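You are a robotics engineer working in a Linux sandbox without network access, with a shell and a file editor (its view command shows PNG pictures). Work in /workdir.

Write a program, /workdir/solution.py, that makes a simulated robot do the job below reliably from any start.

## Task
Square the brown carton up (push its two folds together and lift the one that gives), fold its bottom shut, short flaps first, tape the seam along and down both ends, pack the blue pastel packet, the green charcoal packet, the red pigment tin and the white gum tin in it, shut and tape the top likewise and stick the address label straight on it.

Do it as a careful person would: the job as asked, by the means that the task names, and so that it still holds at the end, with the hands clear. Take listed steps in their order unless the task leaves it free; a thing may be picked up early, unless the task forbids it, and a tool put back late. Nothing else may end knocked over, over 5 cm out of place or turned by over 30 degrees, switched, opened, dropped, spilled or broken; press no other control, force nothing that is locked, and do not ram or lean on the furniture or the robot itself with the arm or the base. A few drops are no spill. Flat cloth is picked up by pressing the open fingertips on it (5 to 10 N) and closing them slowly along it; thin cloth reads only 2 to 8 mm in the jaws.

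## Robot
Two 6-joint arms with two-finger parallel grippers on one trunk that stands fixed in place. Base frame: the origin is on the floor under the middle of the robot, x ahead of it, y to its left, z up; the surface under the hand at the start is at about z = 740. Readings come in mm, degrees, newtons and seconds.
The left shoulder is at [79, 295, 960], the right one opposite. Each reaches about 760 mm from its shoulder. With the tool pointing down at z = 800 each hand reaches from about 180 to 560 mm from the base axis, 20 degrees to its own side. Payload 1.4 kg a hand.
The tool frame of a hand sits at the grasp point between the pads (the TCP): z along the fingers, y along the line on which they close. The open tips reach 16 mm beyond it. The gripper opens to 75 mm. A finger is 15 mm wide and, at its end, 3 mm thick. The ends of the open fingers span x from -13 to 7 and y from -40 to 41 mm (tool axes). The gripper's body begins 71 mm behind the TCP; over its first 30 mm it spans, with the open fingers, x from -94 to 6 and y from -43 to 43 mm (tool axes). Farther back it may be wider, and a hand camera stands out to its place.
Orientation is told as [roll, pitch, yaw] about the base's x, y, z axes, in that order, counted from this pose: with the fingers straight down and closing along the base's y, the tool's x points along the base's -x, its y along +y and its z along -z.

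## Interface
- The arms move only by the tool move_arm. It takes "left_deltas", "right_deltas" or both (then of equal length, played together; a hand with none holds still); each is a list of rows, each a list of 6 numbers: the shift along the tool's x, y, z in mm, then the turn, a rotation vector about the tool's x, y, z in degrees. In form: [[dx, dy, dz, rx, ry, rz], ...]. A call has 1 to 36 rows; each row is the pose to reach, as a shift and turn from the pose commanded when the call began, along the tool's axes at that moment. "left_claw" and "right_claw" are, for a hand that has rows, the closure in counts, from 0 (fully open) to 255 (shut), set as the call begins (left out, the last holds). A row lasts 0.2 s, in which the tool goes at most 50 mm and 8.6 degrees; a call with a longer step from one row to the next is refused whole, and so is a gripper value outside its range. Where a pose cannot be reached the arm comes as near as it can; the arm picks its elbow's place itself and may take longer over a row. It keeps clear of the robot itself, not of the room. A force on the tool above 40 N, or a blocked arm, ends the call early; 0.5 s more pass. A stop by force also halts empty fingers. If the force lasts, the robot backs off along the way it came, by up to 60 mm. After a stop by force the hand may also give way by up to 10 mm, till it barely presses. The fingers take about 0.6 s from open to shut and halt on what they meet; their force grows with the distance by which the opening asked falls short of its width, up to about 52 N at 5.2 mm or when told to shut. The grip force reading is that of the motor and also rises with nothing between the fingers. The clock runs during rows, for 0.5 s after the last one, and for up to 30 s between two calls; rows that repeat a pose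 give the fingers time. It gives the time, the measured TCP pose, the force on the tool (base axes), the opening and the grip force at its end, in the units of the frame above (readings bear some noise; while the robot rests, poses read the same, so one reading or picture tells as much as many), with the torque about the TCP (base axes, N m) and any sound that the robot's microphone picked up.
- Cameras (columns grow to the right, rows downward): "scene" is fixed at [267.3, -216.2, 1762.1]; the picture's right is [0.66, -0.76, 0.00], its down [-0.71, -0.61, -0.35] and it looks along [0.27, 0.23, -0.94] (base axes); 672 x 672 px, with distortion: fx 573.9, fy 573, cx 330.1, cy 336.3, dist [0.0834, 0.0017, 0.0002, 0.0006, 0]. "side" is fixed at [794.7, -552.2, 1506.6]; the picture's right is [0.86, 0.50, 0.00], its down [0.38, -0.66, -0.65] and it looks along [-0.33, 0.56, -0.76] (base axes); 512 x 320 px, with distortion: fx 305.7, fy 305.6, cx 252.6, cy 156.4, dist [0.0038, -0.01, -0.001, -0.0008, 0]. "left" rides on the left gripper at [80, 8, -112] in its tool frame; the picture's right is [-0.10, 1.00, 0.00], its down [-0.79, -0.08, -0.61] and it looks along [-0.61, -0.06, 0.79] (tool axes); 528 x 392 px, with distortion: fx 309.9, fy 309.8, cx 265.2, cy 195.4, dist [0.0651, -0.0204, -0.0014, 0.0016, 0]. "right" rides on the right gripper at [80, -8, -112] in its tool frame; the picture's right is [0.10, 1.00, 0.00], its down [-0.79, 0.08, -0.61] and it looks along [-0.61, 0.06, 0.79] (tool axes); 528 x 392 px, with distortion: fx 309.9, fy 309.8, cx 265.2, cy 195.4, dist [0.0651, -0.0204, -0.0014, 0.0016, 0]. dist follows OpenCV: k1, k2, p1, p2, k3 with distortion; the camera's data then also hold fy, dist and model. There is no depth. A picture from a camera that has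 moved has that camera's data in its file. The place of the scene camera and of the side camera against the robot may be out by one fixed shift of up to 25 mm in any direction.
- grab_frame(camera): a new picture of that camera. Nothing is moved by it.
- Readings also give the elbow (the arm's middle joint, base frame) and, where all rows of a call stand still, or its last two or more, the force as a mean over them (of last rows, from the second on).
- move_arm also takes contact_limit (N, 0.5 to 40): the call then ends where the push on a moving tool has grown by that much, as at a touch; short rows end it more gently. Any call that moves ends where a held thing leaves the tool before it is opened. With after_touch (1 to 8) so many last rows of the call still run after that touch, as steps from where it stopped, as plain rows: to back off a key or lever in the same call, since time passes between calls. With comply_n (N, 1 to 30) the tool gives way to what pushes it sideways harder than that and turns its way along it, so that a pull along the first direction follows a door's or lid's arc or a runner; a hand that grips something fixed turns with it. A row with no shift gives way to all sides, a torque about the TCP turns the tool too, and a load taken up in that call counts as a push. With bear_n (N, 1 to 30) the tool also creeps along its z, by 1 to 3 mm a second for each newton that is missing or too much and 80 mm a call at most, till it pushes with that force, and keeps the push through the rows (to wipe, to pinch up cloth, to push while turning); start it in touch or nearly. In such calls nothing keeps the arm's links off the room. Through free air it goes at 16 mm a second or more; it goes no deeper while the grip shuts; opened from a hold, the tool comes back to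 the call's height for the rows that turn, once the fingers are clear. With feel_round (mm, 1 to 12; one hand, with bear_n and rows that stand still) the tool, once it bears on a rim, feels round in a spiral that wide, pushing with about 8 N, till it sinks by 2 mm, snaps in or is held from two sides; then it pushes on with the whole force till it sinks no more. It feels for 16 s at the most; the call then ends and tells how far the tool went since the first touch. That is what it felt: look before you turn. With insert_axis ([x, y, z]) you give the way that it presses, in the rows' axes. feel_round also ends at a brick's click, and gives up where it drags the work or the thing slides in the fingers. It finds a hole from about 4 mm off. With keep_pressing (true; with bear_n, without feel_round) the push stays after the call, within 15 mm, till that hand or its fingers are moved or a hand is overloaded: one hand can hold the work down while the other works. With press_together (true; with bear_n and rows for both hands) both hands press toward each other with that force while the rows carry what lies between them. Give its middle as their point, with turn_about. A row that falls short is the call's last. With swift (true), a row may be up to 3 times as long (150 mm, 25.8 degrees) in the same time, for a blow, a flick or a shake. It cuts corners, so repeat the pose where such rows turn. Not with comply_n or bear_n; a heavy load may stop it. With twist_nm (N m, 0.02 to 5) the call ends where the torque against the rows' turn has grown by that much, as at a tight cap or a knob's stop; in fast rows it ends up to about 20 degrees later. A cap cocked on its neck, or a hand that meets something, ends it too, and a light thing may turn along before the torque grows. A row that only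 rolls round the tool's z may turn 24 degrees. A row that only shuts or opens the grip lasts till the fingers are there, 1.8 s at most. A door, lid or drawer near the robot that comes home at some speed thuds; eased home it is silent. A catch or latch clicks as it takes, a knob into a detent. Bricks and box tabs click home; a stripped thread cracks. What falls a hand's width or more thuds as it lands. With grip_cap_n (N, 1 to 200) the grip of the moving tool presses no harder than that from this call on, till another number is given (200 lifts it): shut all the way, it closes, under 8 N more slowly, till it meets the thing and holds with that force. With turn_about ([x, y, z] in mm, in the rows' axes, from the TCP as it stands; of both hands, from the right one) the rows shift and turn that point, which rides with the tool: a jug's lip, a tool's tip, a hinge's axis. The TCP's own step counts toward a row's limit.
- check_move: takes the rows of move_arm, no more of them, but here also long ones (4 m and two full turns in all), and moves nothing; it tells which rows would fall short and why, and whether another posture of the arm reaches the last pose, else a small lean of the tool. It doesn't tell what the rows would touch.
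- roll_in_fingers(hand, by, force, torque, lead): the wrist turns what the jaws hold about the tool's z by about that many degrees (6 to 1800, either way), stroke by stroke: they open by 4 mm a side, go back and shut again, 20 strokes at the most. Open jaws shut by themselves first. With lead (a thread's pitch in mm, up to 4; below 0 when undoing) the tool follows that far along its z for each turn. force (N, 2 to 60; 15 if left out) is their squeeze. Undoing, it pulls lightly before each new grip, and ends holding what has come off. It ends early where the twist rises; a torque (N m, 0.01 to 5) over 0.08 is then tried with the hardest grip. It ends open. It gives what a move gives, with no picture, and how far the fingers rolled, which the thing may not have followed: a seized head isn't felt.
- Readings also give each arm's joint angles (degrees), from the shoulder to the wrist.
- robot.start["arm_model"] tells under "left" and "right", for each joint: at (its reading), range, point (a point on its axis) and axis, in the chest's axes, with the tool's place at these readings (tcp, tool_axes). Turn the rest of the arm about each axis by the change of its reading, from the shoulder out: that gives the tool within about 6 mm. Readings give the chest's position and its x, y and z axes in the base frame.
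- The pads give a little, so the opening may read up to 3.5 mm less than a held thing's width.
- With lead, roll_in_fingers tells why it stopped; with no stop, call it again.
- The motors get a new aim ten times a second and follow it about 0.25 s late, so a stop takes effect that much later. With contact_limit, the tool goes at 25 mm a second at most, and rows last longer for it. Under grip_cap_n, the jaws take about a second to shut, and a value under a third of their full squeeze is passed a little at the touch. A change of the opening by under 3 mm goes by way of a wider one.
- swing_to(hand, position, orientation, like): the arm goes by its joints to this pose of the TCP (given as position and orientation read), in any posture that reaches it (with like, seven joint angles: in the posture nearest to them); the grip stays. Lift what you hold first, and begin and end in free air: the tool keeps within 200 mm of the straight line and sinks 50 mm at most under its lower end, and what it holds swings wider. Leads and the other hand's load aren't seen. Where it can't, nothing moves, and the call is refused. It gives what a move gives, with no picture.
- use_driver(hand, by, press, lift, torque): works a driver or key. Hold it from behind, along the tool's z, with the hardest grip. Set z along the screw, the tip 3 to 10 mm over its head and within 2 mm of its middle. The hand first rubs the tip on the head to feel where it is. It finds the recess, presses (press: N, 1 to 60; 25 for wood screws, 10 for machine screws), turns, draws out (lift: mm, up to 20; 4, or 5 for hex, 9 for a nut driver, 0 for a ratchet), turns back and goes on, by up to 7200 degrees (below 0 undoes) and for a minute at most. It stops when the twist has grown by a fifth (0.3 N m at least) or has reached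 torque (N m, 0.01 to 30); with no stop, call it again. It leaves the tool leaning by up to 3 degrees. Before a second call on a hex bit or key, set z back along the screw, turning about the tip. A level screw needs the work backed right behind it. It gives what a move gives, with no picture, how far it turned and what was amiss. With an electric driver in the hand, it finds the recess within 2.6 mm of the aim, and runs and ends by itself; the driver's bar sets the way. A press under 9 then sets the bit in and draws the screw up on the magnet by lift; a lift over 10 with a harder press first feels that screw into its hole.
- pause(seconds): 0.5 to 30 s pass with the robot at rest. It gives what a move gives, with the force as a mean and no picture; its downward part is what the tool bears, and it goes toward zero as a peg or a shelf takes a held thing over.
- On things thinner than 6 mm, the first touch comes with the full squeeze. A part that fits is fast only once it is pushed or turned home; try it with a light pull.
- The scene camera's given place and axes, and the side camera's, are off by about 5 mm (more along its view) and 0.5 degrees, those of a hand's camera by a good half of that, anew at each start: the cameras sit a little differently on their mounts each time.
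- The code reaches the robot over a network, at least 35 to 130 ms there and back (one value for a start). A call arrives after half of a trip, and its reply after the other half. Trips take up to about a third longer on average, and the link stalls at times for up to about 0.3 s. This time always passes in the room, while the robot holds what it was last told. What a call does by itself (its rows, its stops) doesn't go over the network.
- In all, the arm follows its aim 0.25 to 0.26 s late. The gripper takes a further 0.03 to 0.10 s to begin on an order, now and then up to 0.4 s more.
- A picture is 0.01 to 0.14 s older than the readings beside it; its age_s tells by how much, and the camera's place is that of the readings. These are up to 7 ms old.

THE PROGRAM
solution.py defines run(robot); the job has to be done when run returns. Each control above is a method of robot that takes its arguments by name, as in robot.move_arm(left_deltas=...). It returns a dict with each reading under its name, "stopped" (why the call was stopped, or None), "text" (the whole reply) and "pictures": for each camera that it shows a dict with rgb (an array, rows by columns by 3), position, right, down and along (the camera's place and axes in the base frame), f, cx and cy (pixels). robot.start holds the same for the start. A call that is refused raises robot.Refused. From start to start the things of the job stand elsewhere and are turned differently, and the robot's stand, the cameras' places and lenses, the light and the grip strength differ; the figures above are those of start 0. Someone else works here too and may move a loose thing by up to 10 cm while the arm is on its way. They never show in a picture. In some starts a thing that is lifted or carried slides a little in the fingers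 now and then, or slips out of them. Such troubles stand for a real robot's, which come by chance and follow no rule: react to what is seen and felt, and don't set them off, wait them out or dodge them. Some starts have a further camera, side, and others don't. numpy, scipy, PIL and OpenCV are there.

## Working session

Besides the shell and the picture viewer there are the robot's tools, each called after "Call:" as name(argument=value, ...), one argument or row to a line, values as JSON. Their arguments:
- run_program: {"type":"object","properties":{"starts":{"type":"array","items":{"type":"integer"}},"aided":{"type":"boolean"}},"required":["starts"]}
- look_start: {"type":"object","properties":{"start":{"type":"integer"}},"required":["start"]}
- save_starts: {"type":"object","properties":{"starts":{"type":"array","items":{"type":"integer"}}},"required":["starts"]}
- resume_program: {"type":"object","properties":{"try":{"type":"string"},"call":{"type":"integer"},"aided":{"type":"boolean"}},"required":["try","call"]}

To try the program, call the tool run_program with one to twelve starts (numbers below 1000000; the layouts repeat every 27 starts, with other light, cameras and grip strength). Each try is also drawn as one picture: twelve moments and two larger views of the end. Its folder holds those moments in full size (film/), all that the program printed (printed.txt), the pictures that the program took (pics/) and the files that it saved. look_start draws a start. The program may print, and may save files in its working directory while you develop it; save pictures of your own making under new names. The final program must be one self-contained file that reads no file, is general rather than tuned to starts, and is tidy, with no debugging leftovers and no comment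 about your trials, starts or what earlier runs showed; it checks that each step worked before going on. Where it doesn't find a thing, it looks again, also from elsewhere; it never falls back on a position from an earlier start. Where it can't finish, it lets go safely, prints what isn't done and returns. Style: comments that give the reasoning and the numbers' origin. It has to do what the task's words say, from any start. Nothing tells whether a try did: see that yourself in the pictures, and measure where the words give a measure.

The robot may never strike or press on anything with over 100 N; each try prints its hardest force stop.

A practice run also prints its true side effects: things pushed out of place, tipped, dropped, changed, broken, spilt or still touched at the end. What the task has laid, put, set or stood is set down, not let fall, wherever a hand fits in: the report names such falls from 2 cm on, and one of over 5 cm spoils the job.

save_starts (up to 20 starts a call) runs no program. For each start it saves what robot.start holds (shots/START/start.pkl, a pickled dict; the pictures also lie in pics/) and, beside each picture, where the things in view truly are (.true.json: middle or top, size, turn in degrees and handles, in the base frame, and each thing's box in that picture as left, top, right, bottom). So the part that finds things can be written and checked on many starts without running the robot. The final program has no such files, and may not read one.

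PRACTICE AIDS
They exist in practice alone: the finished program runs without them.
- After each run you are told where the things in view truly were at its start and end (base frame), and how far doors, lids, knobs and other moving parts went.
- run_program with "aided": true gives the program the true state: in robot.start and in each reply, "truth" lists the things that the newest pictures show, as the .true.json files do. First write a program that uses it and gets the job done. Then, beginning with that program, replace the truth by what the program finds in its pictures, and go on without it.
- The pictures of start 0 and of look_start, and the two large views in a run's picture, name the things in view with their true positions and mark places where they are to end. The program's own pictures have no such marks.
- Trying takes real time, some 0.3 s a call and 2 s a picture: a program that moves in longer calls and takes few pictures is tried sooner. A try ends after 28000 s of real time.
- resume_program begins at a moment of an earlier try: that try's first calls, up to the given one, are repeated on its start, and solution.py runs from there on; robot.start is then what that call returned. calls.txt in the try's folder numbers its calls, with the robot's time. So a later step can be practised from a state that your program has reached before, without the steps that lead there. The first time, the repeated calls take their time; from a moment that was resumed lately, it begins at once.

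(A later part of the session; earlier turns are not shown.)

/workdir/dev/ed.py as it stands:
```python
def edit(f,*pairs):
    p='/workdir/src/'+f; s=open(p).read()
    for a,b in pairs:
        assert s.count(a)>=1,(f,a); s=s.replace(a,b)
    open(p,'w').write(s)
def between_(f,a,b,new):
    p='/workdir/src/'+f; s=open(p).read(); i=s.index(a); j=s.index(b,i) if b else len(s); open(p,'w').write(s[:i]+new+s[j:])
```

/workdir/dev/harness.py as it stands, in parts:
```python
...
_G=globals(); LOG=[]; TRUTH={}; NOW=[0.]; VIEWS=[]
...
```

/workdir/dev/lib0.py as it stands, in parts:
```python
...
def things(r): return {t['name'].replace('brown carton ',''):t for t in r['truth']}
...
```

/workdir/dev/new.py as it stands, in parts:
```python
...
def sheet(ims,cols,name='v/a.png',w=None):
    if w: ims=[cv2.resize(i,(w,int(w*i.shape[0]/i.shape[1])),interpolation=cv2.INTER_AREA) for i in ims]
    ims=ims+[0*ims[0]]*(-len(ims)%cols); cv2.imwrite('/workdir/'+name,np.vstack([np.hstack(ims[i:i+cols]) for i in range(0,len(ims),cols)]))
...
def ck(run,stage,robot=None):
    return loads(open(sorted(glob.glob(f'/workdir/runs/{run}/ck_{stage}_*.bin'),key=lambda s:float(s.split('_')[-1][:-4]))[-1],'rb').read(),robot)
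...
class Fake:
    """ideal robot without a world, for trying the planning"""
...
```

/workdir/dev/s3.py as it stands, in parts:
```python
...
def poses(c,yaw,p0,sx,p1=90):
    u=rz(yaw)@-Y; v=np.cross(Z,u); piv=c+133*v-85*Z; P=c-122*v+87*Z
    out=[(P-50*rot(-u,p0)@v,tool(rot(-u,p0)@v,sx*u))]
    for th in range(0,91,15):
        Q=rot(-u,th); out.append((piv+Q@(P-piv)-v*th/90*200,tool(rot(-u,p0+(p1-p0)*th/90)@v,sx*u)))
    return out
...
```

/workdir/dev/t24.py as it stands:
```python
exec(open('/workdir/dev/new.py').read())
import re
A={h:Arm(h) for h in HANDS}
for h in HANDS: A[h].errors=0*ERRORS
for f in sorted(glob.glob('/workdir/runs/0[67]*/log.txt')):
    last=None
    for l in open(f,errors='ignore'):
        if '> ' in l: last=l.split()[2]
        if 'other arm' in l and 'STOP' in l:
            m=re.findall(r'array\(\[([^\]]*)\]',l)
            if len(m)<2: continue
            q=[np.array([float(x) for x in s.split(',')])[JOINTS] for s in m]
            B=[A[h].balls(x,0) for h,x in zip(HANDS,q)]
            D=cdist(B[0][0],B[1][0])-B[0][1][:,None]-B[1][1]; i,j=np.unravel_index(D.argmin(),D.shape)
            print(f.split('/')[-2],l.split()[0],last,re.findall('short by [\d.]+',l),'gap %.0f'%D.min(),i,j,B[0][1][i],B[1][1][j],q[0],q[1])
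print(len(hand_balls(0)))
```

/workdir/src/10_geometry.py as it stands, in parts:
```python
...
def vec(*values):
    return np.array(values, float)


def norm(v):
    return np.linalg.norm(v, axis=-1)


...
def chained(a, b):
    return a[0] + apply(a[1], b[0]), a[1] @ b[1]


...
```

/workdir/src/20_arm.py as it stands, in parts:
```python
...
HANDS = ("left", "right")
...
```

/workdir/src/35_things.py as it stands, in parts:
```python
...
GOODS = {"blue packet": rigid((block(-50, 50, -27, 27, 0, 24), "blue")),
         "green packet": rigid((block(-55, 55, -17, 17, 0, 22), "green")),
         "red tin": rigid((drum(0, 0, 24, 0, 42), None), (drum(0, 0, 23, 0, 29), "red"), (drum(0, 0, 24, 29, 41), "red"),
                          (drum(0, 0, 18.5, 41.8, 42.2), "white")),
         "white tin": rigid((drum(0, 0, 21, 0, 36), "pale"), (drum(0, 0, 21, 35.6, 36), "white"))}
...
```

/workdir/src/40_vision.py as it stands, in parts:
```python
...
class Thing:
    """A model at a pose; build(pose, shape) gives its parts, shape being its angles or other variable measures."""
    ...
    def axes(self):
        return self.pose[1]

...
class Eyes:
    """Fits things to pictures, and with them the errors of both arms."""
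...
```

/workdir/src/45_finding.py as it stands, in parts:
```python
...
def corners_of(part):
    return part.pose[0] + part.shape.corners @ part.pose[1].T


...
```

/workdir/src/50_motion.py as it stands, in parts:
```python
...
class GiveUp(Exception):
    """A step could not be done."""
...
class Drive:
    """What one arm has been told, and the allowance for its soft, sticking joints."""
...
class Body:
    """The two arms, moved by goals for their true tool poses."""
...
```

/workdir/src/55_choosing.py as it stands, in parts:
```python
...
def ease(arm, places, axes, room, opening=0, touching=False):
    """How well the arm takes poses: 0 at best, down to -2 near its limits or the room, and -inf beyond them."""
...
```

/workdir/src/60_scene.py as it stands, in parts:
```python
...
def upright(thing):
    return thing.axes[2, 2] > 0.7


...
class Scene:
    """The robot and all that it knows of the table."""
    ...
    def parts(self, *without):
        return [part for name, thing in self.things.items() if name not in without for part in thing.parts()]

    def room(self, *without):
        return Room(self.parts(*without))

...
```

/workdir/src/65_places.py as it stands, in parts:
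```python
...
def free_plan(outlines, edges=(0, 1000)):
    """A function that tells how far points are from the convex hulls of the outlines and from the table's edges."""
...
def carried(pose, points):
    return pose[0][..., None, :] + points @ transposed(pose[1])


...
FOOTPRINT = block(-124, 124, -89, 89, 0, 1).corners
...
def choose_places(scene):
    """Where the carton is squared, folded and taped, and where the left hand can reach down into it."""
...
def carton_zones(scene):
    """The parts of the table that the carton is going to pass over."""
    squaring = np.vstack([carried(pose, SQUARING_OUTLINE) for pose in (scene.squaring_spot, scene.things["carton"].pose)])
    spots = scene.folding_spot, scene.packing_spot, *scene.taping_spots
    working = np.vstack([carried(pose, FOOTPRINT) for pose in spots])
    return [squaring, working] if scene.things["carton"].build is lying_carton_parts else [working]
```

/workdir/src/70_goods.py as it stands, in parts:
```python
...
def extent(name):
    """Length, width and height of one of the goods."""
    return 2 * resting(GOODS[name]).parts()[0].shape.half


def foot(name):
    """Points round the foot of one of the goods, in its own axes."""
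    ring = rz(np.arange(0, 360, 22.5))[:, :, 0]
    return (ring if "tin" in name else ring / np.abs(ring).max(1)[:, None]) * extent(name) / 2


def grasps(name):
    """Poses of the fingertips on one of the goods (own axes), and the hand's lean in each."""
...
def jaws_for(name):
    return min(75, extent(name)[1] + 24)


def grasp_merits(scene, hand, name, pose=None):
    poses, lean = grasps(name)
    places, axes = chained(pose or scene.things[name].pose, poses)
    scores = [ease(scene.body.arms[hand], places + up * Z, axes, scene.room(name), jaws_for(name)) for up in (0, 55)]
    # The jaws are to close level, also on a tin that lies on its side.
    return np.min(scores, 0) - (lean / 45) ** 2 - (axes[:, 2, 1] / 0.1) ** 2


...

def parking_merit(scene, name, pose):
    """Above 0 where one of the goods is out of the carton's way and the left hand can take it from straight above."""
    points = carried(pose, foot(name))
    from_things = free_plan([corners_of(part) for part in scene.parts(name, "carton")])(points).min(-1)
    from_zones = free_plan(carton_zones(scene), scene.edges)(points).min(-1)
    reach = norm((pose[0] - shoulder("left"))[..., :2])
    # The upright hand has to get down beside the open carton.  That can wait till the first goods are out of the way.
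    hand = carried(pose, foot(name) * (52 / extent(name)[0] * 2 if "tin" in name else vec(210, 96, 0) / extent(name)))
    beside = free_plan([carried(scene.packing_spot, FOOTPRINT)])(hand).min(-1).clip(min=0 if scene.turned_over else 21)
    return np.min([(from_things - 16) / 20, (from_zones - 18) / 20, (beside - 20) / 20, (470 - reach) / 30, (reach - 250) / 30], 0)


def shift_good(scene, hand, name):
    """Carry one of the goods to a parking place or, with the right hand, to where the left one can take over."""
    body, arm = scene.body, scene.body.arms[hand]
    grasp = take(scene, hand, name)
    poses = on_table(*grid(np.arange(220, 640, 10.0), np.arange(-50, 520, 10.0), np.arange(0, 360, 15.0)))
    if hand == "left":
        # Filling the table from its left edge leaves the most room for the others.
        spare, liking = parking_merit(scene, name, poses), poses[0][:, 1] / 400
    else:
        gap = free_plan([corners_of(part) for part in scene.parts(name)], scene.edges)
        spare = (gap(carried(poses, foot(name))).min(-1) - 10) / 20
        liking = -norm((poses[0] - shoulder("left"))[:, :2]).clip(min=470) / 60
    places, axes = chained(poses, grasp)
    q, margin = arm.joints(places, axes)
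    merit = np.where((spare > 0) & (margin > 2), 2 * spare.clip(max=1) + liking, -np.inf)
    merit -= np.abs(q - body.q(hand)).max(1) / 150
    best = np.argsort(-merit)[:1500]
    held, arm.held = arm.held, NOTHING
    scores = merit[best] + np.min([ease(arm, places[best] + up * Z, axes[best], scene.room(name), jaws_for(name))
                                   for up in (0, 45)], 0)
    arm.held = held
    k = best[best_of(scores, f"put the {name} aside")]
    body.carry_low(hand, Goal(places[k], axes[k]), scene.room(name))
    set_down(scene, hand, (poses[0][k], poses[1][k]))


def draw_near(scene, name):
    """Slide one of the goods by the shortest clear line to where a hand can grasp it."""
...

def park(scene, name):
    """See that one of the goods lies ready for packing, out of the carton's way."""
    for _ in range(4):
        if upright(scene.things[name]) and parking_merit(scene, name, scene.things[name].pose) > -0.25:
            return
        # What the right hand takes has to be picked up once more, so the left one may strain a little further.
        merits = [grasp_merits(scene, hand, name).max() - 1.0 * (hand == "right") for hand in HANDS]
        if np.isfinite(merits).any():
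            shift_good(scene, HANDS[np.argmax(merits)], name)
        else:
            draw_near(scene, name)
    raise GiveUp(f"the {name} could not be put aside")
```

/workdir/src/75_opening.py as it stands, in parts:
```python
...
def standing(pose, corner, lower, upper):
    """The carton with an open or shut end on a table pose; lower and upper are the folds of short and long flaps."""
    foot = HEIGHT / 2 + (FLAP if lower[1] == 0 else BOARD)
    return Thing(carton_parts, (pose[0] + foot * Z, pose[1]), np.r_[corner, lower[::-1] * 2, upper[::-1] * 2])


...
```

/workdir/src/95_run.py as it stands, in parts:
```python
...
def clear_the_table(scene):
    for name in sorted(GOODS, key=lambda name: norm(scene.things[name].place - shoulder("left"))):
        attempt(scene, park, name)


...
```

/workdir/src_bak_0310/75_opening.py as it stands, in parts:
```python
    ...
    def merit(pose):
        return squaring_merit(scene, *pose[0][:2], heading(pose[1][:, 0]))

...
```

```bash
cd /workdir; python - <<'E'
exec(open('/workdir/dev/ed.py').read())
edit('70_goods.py',('''def parking_merit(scene, name, pose):
    """Above 0 where one of the goods is out of the carton's way and the left hand can take it from straight above."""
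    points = carried(pose, foot(name))
    from_things = free_plan([corners_of(part) for part in scene.parts(name, "carton")])(points).min(-1)
''','''def finger_room(name):
    """Points round one of the goods and, as a packet can only be grasped across, round the open fingers (own axes)."""
    return foot(name) * vec(1, 1 if "tin" in name else (jaws_for(name) + 8) / extent(name)[1], 1)


def parking_merit(scene, name, pose):
    """Above 0 where one of the goods is out of the carton's way and the left hand can take it from straight above."""
    points, others = carried(pose, foot(name)), [good for good in GOODS if good in scene.things and good != name]
    from_things = np.minimum(
        free_plan([corners_of(part) for part in scene.parts(name, "carton")])(carried(pose, finger_room(name))),
        free_plan([carried(scene.things[good].pose, finger_room(good)) for good in others])(points)).min(-1)
'''),('''    scores = merit[best] + np.min([ease(arm, places[best] + up * Z, axes[best], scene.room(name), jaws_for(name))
                                   for up in (0, 45)], 0)
''','''    room, jaws = scene.room(name), jaws_for(name)
    scores = merit[best] + np.min([ease(arm, places[best] + up * Z, axes[best], room, jaws) for up in (0, 45)], 0)
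    if hand == "left":
        # For packing, it is going to be taken from straight above.
        own, lean = grasps(name)
        scores += np.max([ease(arm, *chained((poses[0][best], poses[1][best]), (own[0][k], own[1][k])), room, jaws)
                          for k in np.flatnonzero(lean == 0)[::6 if "tin" in name else 1]], 0)
'''))
between_('70_goods.py','def park(scene, name):','    raise GiveUp(f"the {name} could not be put aside")','''def parked(scene, name):
    thing = scene.things[name]
    return (upright(thing) and parking_merit(scene, name, thing.pose) > -0.25
            and np.isfinite(grasp_merits(scene, "left", name)[grasps(name)[1] < 10]).any())


def park(scene, name):
    """See that one of the goods lies ready for packing, out of the carton's way."""
    for _ in range(6):
        if parked(scene, name):
            return
        # If it cannot be grasped, a neighbour may be in the way.
        apart = {good: norm(scene.things[good].place - scene.things[name].place) for good in GOODS if good in scene.things}
        for good in sorted(apart, key=apart.get):
            # What the right hand takes has to be picked up once more, so the left one may strain a little further.
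            merits = [grasp_merits(scene, hand, good).max() - 1.0 * (hand == "right") for hand in HANDS]
            if np.isfinite(merits).any() and apart[good] < 110 and not parked(scene, good):
                shift_good(scene, HANDS[np.argmax(merits)], good)
                break
        else:
            draw_near(scene, name)
''')
E
cat dev/ed.py; tail -24 src/70_goods.py; cat dev/l2.py; for k in $(seq 0 26); do ls -d runs/0[6-8]*_start*/ck_00* | awk -F'[_/]' -v k=$k '{n=$3; sub("start","",n); if(n%27==k) r=$2"_"$3} END{printf "%s ", r}'; done
```

```text
def edit(f,*pairs):
    p='/workdir/src/'+f; s=open(p).read()
    for a,b in pairs:
        assert s.count(a)>=1,(f,a); s=s.replace(a,b)
    open(p,'w').write(s)
def between_(f,a,b,new):
    p='/workdir/src/'+f; s=open(p).read(); i=s.index(a); j=s.index(b,i) if b else len(s); open(p,'w').write(s[:i]+new+s[j:])


def parked(scene, name):
    thing = scene.things[name]
    return (upright(thing) and parking_merit(scene, name, thing.pose) > -0.25
            and np.isfinite(grasp_merits(scene, "left", name)[grasps(name)[1] < 10]).any())


def park(scene, name):
    """See that one of the goods lies ready for packing, out of the carton's way."""
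    for _ in range(6):
        if parked(scene, name):
            return
        # If it cannot be grasped, a neighbour may be in the way.
        apart = {good: norm(scene.things[good].place - scene.things[name].place) for good in GOODS if good in scene.things}
        for good in sorted(apart, key=apart.get):
            # What the right hand takes has to be picked up once more, so the left one may strain a little further.
            merits = [grasp_merits(scene, hand, good).max() - 1.0 * (hand == "right") for hand in HANDS]
            if np.isfinite(merits).any() and apart[good] < 110 and not parked(scene, good):
                shift_good(scene, HANDS[np.argmax(merits)], good)
                break
        else:
            draw_near(scene, name)
    raise GiveUp(f"the {name} could not be put aside")
exec(open('/workdir/dev/new.py').read())
L=pickle.load(open('/workdir/dev/layouts.pkl','rb'))
def synth(k):
    d=L[k]; s=Scene(Fake(0)); s.edges=d['edges']; P=lambda n:on_table(*d[n][0],d[n][1])
    s.things['card']=Thing(card_parts,P('card')); s.things['feeder']=Thing(feeder_parts,P('feeder')); s.things['label']=Thing(label_parts,chained(P('feeder'),LABEL_ON_FEEDER))
    s.things['gun']=Thing(gun_parts,(P('gun')[0]+29*Z,P('gun')[1])); return s
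if __name__=='__main__':
  def fit(s,t,*a,**k): t.share=1; return t
  Eyes.fit=fit; Scene.picture=lambda s,h:s.first_views[h]; _c=choose_pinch
  def choose_pinch(s):
    g,a=_c(s); print('skew %d %d'%(heading(g[:,2])-90,a),end=' '); return g,a
  for k in L:
    try:
        s=synth(k); s.step_aside(*HANDS); s.things['carton']=standing(choose_taping_spot(s,(90,90)),90,(90,90),(90,90)); print(k,end=': '); stick_label(s); c=s.things['carton']; print('ok',I(c.place[:2]),round(heading(c.axes[:,0])),end='; ')
    except (GiveUp,KeyError) as e: print(repr(e))
081_start54 081_start55 071_start29 074_start30 071_start31 081_start59 074_start33 074_start34 078_start35 078_start36 078_start37 078_start38 078_start39 078_start40 081_start41 081_start42 081_start43 074_start44 081_start45 081_start46 081_start47 081_start48 081_start49 081_start50 078_start51 071_start52 071_start53 
```

```bash
cd /workdir; cat > dev/t29.py <<'E'
__name__='x'; exec(open('/workdir/dev/l2.py').read())
def fit(s,t,*a,**k): t.share=1; return t
Eyes.fit=fit; Scene.picture=lambda s,h:s.first_views[h]; Scene.holds=lambda s,h:True; log=lambda *a:None
Body.q=lambda s,h,_q=Body.q:s.drives[h].aim if hasattr(s,'drives') else _q(s,h); tape_shows=check_room=lambda *a:True
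R='081_start54 081_start55 071_start29 074_start30 071_start31 081_start59 074_start33 074_start34 078_start35 078_start36 078_start37 078_start38 078_start39 078_start40 081_start41 081_start42 081_start43 074_start44 081_start45 081_start46 081_start47 081_start48 081_start49 081_start50 078_start51 071_start52 071_start53'.split()
N=[]
for n in('shift_good','draw_near'):
    def w(s,*a,f=_G[n],n=n): N.append(n[0]+':'+'-'.join(x[0] for x in a)); return f(s,*a)
    _G[n]=w
for run in R[int(sys.argv[1])::2]:
    f=Fake(0); s=ck(run,'00',f); N.clear()
    for h in HANDS: f.cmd[h]=s.body.drives[h].sent
    f.r=dict(s.body.reply); s.in_hand={}; s.lost={}; Drive.sure=True; Thing.faint=False; s.carton_doubts=[]; s.packed={}; choose_places(s); t=time.time()
    try:
        clear_the_table(s); N.append('|'); s.turned_over=True; s.things['carton']=standing(s.packing_spot,90,(90,90),(0,0)); o=[]
        for g in GOODS:
            park(s,g); o.append('%.1f/%.1f'%(parking_merit(s,g,s.things[g].pose),grasp_merits(s,'left',g)[grasps(g)[1]<10].max())); del s.things[g]
        print(run[4:],int(s.edges[0]),*N,*o,round(time.time()-t),flush=True)
    except GiveUp as e: print(run,*N,'FAIL',e,flush=True)
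E
(python dev/t29.py 0 > v/o0.txt 2>&1 & python dev/t29.py 1 > v/o1.txt 2>&1; wait); cat v/o0.txt v/o1.txt
```

```text
/workdir/src/65_places.py:10: RuntimeWarning: overflow encountered in multiply
  distances = CELL * cv2.distanceTransform(free, cv2.DIST_L2, 5)
start54 252 s:l-g s:l-b s:l-r s:l-w | 1.0/-0.1 1.0/0.0 1.2/0.0 2.5/0.0 4
start29 308 s:l-g s:l-w s:l-r | 0.5/-0.2 1.1/0.0 1.1/0.0 1.3/0.0 4
start31 220 s:l-g s:l-w s:l-b s:l-r | 1.2/-0.1 1.2/0.0 1.0/0.0 1.1/0.0 4
start33 268 s:l-g s:l-b s:l-r s:l-w | 1.0/-0.1 1.1/0.0 1.0/0.0 1.6/0.0 4
start35 300 s:l-g s:l-b s:l-w s:r-r | s:l-r 1.0/-0.1 1.1/0.0 1.1/0.0 2.2/0.0 4
start37 260 s:l-w s:l-b s:l-r | 1.0/-0.1 0.2/-0.0 1.0/0.0 1.2/0.0 3
start39 248 s:l-g s:l-r s:l-b s:l-w | 1.1/-0.1 0.9/0.0 1.1/0.0 1.2/0.0 4
start41 256 s:l-g s:l-r s:l-w | s:l-b 1.0/-0.1 1.0/0.0 1.1/0.0 1.0/0.0 4
start43 264 s:l-r s:l-g s:l-b s:l-w | 1.0/-0.1 1.0/0.0 1.3/0.0 1.5/0.0 4
start45 308 s:l-g s:l-w s:l-r s:r-b s:l-b | 0.8/-0.1 1.0/0.0 1.1/0.0 1.2/0.0 4
start47 260 s:l-w s:l-r | s:l-b s:l-g 1.4/-0.1 1.3/0.0 1.1/0.0 1.1/0.0 4
start49 256 s:l-g s:l-b s:l-w s:l-r | 1.1/-0.1 1.1/0.0 1.2/0.0 1.3/0.0 4
start51 312 s:l-g s:l-r s:l-w | s:l-b 1.0/-0.1 1.1/0.0 0.9/0.0 2.1/0.0 4
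start53 252 s:l-g s:l-b s:l-w s:l-r | 0.8/-0.1 1.0/0.0 1.3/0.0 1.2/0.0 4
/workdir/src/65_places.py:10: RuntimeWarning: overflow encountered in multiply
  distances = CELL * cv2.distanceTransform(free, cv2.DIST_L2, 5)
start55 300 s:l-g s:l-b s:l-w s:l-r | 1.0/-0.1 1.1/0.0 1.1/0.0 1.1/0.0 4
start30 264 s:l-b s:l-r | 0.8/-0.1 0.3/0.0 1.3/0.0 2.0/0.0 2
no posture was found to put the red tin aside; trying again
no posture was found to put the red tin aside; trying again
no posture was found to put the red tin aside; trying again
no posture was found to put the red tin aside; trying again
081_start59 s:l-g s:l-b s:l-w s:l-r s:l-r s:l-r s:l-r s:l-r FAIL no posture was found to put the red tin aside
start34 200 s:l-g s:l-b s:l-r | 1.1/-0.1 1.0/0.0 1.2/0.0 0.8/0.0 3
start36 256 s:l-b s:l-g s:l-w s:l-r | 1.1/-0.1 1.0/0.0 1.2/0.0 1.0/0.0 4
start38 308 s:l-g s:l-w | 1.2/-0.1 1.0/0.0 0.0/0.0 1.3/0.0 2
start40 208 s:l-b s:l-r | 1.0/-0.1 2.6/0.0 1.1/0.0 0.7/0.0 2
start42 304 s:l-r | s:l-g 0.3/-0.2 1.0/0.0 1.2/0.0 1.0/0.0 2
start44 268 s:l-g s:l-b s:l-r s:r-w s:l-w | 1.0/-0.1 0.9/0.0 1.1/0.0 2.4/0.0 5
start46 304 s:l-r s:l-g s:l-w s:l-b | 0.6/-0.2 1.5/0.0 1.0/0.0 1.3/0.0 4
start48 204 s:l-g s:l-r s:l-b s:l-w | 1.0/-0.1 1.0/0.0 1.3/0.0 1.1/0.0 4
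start50 264 s:l-r s:l-b s:l-w s:l-g | 1.0/-0.1 1.3/0.0 1.3/0.0 1.5/0.0 4
start52 260 s:l-b s:l-w s:l-r | s:l-g 0.9/-0.1 1.4/0.0 1.2/0.0 1.1/0.0 4
```

```bash
cd /workdir; python - <<'E'
exec(open('/workdir/dev/ed.py').read())
edit('65_places.py',('''cv2.distanceTransform(free, cv2.DIST_L2, 5)''','''cv2.distanceTransform(free, cv2.DIST_L2, 5).clip(max=1000)'''))
E
cat > dev/t30.py <<'E'
exec(open('/workdir/dev/t29.py').read().split('for run in R')[0])
ims=[]
for run in sys.argv[1:]:
    f=Fake(0); s=ck(run,'00',f); N.clear()
    for h in HANDS: f.cmd[h]=s.body.drives[h].sent
    f.r=dict(s.body.reply); s.in_hand={}; s.lost={}; Drive.sure=True; Thing.faint=False; s.carton_doubts=[]; s.packed={}; choose_places(s)
    im=np.full((700,700,3),255,'u1'); px=lambda p:np.c_[650-p[...,1].ravel(),850-p[...,0].ravel()].astype('i4')
    poly=lambda p,c:cv2.polylines(im,[cv2.convexHull(px(p))],True,c)
    for z in carton_zones(s): poly(z,(0,150,255))
    poly(carried(s.packing_spot,FOOTPRINT),(0,0,255)); cv2.circle(im,(350,790),470,(200,0,0)); poly(vec((s.edges[0],-100,0),(s.edges[0],s.edges[1],0),(900,s.edges[1],0),(900,-100,0)),(0,0,0))
    for p in s.parts('carton'): poly(corners_of(p),(190,190,190))
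    try: clear_the_table(s)
    except GiveUp as e: print(e)
    for g in GOODS:
        if g in s.things: poly(carried(s.things[g].pose,foot(g)),(0,120,0)); poly(carried(s.things[g].pose,finger_room(g)),(0,220,0))
    ims.append(im)
sheet(ims,2)
E
python dev/t30.py 081_start59 078_start51 | tail -1
```

```text
no posture was found to put the red tin aside
```

View /workdir/v/a.png

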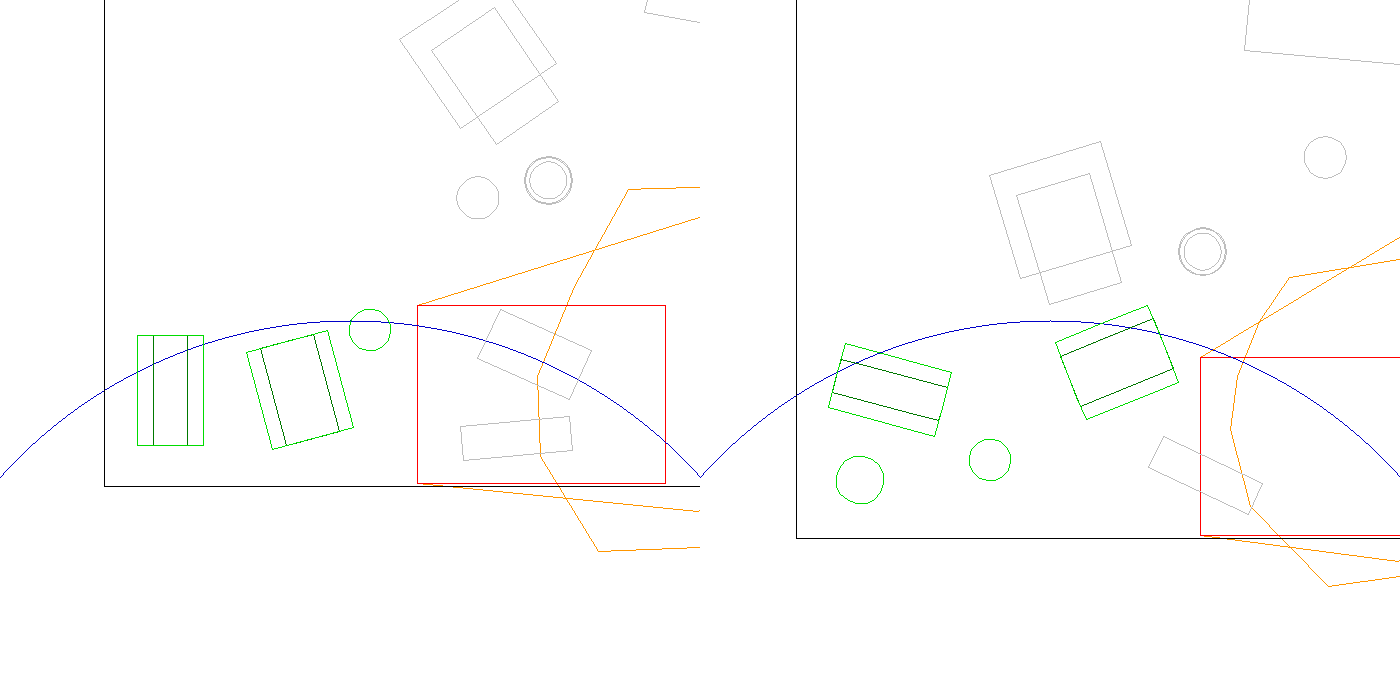

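```bash
cd /workdir; python - <<'E'
exec(open('/workdir/dev/ed.py').read())
edit('70_goods.py',('''        # Filling the table from its left edge leaves the most room for the others.
        spare, liking = parking_merit(scene, name, poses), poses[0][:, 1] / 400
''','''        # Filling the table closely from its left edge leaves the most room for the others.
        spare = parking_merit(scene, name, poses).clip(max=np.interp(scene.edges[0], (280, 360), (1, 0.3)))
        liking = carried(poses, finger_room(name))[..., 1].min(1) / 100
'''))
E
(python dev/t29.py 0 > v/o0.txt 2>&1 & python dev/t29.py 1 > v/o1.txt 2>&1; wait); cat v/o0.txt v/o1.txt;  python dev/t30.py 081_start59 078_start51 | tail -1
```

```text
start54 252 s:l-g s:l-b s:l-r s:l-w | 0.4/-0.1 0.4/0.0 1.2/0.0 0.9/0.0 4
start29 308 s:l-g s:l-w s:l-r | 0.5/-0.2 0.9/0.0 1.0/0.0 0.8/0.0 4
start31 220 s:l-g s:l-w s:l-b s:l-r | 1.2/-0.1 1.2/0.0 0.5/0.0 1.1/0.0 5
start33 268 s:l-g s:l-b s:l-r s:l-w | 1.2/-0.1 1.1/0.0 1.1/0.0 1.3/0.0 4
start35 300 s:l-g s:l-b s:l-w s:r-r | s:l-r 0.8/-0.1 1.0/0.0 0.9/0.0 1.0/0.0 5
start37 260 s:l-w s:l-b s:l-r | 1.1/-0.1 0.2/-0.0 1.0/0.0 1.2/0.0 4
start39 248 s:l-g s:l-r s:l-b s:l-w | 1.0/-0.1 1.0/0.0 1.0/0.0 2.3/0.0 4
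start41 256 s:l-g s:l-r s:l-w | s:l-b 1.0/-0.1 1.0/0.0 1.1/0.0 1.2/0.0 4
start43 264 s:l-r s:l-g s:l-b s:l-w | 1.0/-0.1 1.0/0.0 1.3/0.0 0.9/0.0 5
start45 308 s:l-g s:l-w s:l-r s:r-b s:l-b | 0.6/-0.1 0.8/0.0 0.9/0.0 1.3/0.0 5
start47 260 s:l-w s:l-r | s:l-b s:l-g 1.0/-0.1 1.0/0.0 1.1/0.0 1.1/0.0 4
start49 256 s:l-g s:l-b s:l-w s:l-r | 1.4/-0.1 1.0/0.0 1.2/0.0 1.2/0.0 4
start51 312 s:l-g s:l-r s:l-w | s:l-b 0.6/-0.1 0.4/0.0 0.5/0.0 2.1/0.0 4
start53 252 s:l-g s:l-b s:l-w s:l-r | 0.8/-0.1 1.0/0.0 1.3/0.0 1.2/0.0 4
start55 300 s:l-g s:l-b s:l-w s:l-r | 0.6/-0.1 0.8/0.0 1.2/0.0 0.9/0.0 4
start30 264 s:l-b s:l-r | 0.8/-0.1 0.3/0.0 1.3/0.0 2.0/0.0 2
start59 364 s:l-g s:l-b s:l-w s:l-r | 0.4/-0.1 0.5/0.0 0.4/0.0 0.9/0.0 4
start34 200 s:l-g s:l-b s:l-r | 1.0/-0.1 1.0/0.0 1.2/0.0 0.8/0.0 3
start36 256 s:l-b s:l-g s:l-w s:l-r | 1.0/-0.1 1.1/0.0 1.2/0.0 1.3/0.0 4
start38 308 s:l-g s:l-w | 1.2/-0.1 0.5/0.0 0.0/0.0 0.7/0.0 2
start40 208 s:l-b s:l-r | 1.0/-0.1 2.6/0.0 1.1/0.0 0.7/0.0 2
start42 304 s:l-r | s:l-g 0.3/-0.2 0.9/0.0 0.9/0.0 1.0/0.0 2
start44 268 s:l-g s:l-b s:l-r s:r-w s:l-w | 1.1/-0.1 1.0/0.0 1.0/0.0 2.8/0.0 5
start46 304 s:l-r s:l-g s:l-w s:l-b | 0.8/-0.2 0.8/0.0 0.9/0.0 1.0/0.0 4
start48 204 s:l-g s:l-r s:l-b s:l-w | 1.2/-0.1 1.0/0.0 1.0/0.0 1.3/0.0 4
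start50 264 s:l-r s:l-b s:l-w s:l-g | 1.0/-0.1 1.3/0.0 1.0/0.0 1.6/0.0 4
start52 260 s:l-b s:l-w s:l-r | s:l-g 1.2/-0.1 1.1/0.0 1.0/0.0 1.1/0.0 4
```

View /workdir/v/a.png

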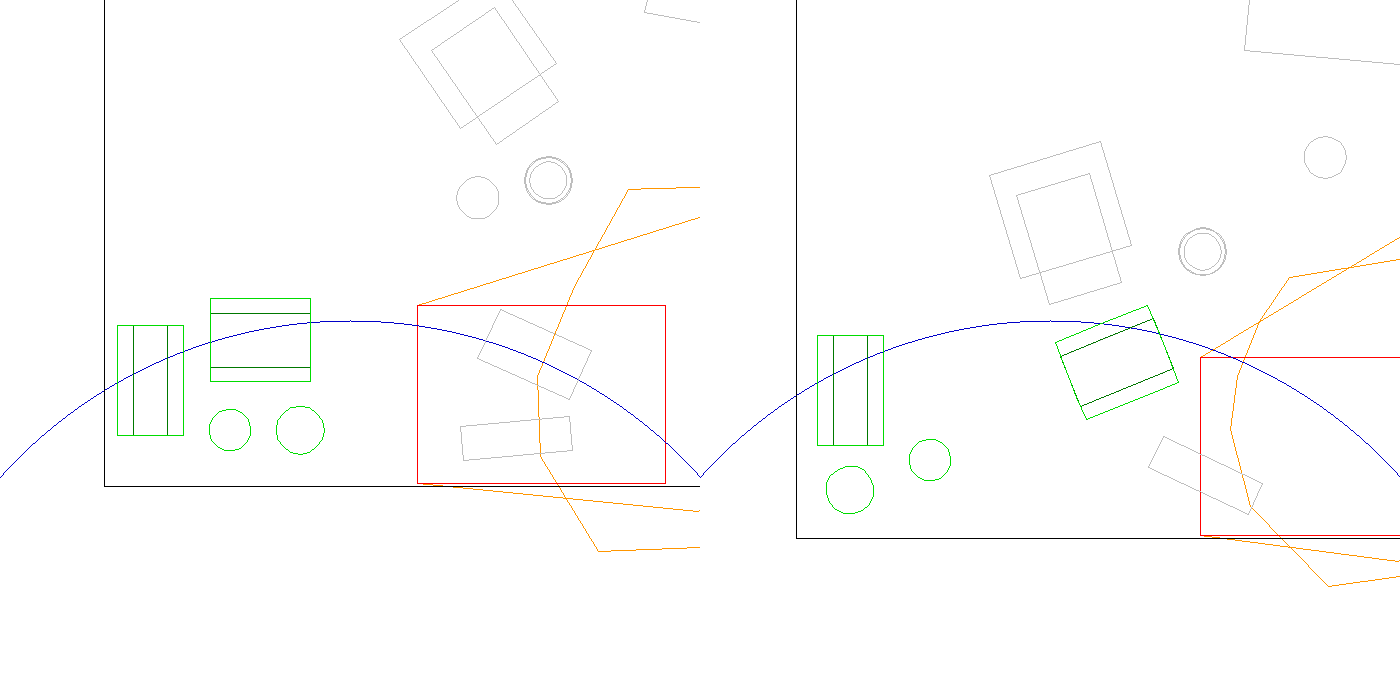

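```bash
cd /workdir; python - <<'E'
exec(open('/workdir/dev/ed.py').read())
edit('70_goods.py',('(280, 360), (1, 0.3)','(320, 355), (1, 0.3)'))
E
grep -aE '!|STOP' runs/081*/log.txt | cut -c6-230 | grep -v start55; for d in runs/081*; do echo $d $(cat $d/printed.txt | cut -c1-90); done; python dev/t24.py 081 2>&1 | tail -20 | cut -c1-200
```

```text
081_start41/log.txt:252.7 STOP None [('right hand out of reach, approached as far as the arm can', "row 1 (row 1: the arm can't take that pose from this posture; short by 0.0 mm and 4.0 degrees)")] [array([-50., -12.,   0.,  
081_start41/log.txt:1117.0 ! tape_seam the tape broke on the way
081_start48/log.txt:172.6 ! shift_good the white tin was no longer in its place
081_start48/log.txt:473.6 STOP stopped in row 29 (right hand): the arm was blocked; the commanded pose is now the measured one [] [array([ 26.,  -0.,   0.,  83.,  72.,  81., -89.]), array([-4., 20.,  0., 73.,  8., 34., -8.])]
081_start49/log.txt:194.4 ! shift_good the left hand cannot reach [661. -47. 756.]
081_start54/log.txt:856.2 STOP stopped in row 3 (left hand): the held thing left the tool; the commanded pose is now the measured one [] [array([-27.,  28.,   0., 108.,  44.,  89.,  62.]), array([-50., -12.,   0.,  94.,  53.,
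runs/081_start41 a flap sprang back; trying again the tape broke on the way; trying again
runs/081_start42 the fingers met something on their way down to the red tin; trying again the carton was not seen as expected; trying again
runs/081_start43
runs/081_start45
runs/081_start46
runs/081_start47
runs/081_start48 the white tin was no longer in its place; trying again
runs/081_start49 the left hand cannot reach [661. -47. 756.]; trying again the tape does not show all along the seam and down both ends; trying again
runs/081_start50
runs/081_start54 a move through free air was stopped; trying again
runs/081_start55 the tape broke on the way; trying again the tape broke on the way; trying again the tape broke on the way; trying again the tape broke on the way; trying again FAILED at 1665.6 <run_path>.GiveUp: the tape broke on the way
runs/081_start59 no posture was found to take the blue packet; trying again no posture was found to take the blue packet; trying again no posture was found to take the blue packet; trying again no posture was found to take the blue packet; trying again FAILED at 753.8 <run_path>.GiveUp: no posture was found to take the blue packet
067_start21 1205.9 carry_carton ['short by 17.0'] gap 52 56 2 42.0 3.0 [ 59.  40.  76.   6.  89. -91.] [11. -5. 83. 68. 77. 85.]
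067_start21 1206.9 carry_carton ['short by 26.0'] gap 52 56 2 42.0 3.0 [ 59.  40.  76.   6.  89. -91.] [11. -5. 83. 68. 77. 85.]
067_start21 1208.9 carry_carton ['short by 7.0'] gap 54 41 0 7.0 3.0 [ 59.  40.  76.   6.  89. -91.] [ 8. -6. 86. 64. 76. 77.]
067_start5 380.8 crease ['short by 10.0'] gap 60 56 35 42.0 7.0 [ 64.   4.  99.  60. 132. -72.] [ 50.  -6.  89.  72. 122. -86.]
067_start5 674.5 carry_carton ['short by 29.0'] gap 59 55 34 42.0 7.0 [ 51.  -6. 111.  66. 104.  15.] [  50.   -1.   83.   55.   96. -112.]
067_start5 675.5 carry_carton ['short by 18.0'] gap 58 56 34 42.0 7.0 [ 51.  -6. 110.  66. 104.  15.] [  50.   -1.   83.   55.   96. -112.]
069_start7 910.5 crease ['short by 6.0'] gap 19 46 35 25.0 7.0 [34. 29. 68. 56. 64. 42.] [ 60.  10.  95.  79. 131. -55.]
069_start7 913.0 crease ['short by 18.0'] gap 20 46 35 25.0 7.0 [34. 28. 69. 55. 64. 39.] [ 60.  10.  95.  78. 130. -56.]
071_start51 308.3 crease ['short by 10.0'] gap 26 35 34 7.0 7.0 [ 76.  -5.  93.  75. 125.  28.] [  60.  -16.   89.   73.  101. -102.]
074_start33 240.3 press_open ['short by 16.0'] gap 37 36 56 7.0 42.0 [  42.   -3.   84.   65.   83. -110.] [ 50.   5.  90.  73. 118. -59.]
078_start35 336.3 spread_long_flaps ['short by 12.0'] gap 31 37 3 7.0 3.0 [ 51.  29.  54.  69.  66. -70.] [ 22.   3.  48.  83.  67. -22.]
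078_start36 279.5 press_open ['short by 8.0'] gap 28 36 56 7.0 42.0 [  41.  -10.   90.   60.   82. -111.] [ 53.   9.  82.  75. 115. -56.]
078_start36 280.4 press_open ['short by 29.0'] gap 28 36 56 7.0 42.0 [  41.  -10.   90.   60.   82. -111.] [ 53.   9.  82.  75. 116. -56.]
078_start36 281.5 press_open ['short by 14.0'] gap 28 36 56 7.0 42.0 [  41.  -10.   90.   60.   82. -111.] [ 53.   9.  82.  75. 116. -56.]
078_start40 237.4 press_open ['short by 34.0'] gap 42 23 35 11.0 7.0 [  39.   -8.   89.   62.   84. -110.] [ 55.   6.  85.  75. 114. -52.]
078_start40 852.6 spread_long_flaps ['short by 10.0'] gap 49 37 2 7.0 3.0 [ 52.  23.  84.  42.  71. -46.] [12. -7. 82. 68. 53. 26.]
078_start40 855.1 spread_long_flaps ['short by 3.0'] gap 52 37 2 7.0 3.0 [ 52.  23.  84.  42.  71. -46.] [12. -6. 80. 69. 53. 23.]
078_start40 855.8 recover [] gap 52 56 3 42.0 3.0 [ 52.  23.  84.  42.  71. -46.] [12. -6. 80. 70. 52. 22.]
078_start40 866.3 spread_long_flaps ['short by 20.0'] gap 58 56 3 42.0 3.0 [ 52.  23.  85.  42.  72. -46.] [16. -9. 79. 67. 53. -3.]
47
```

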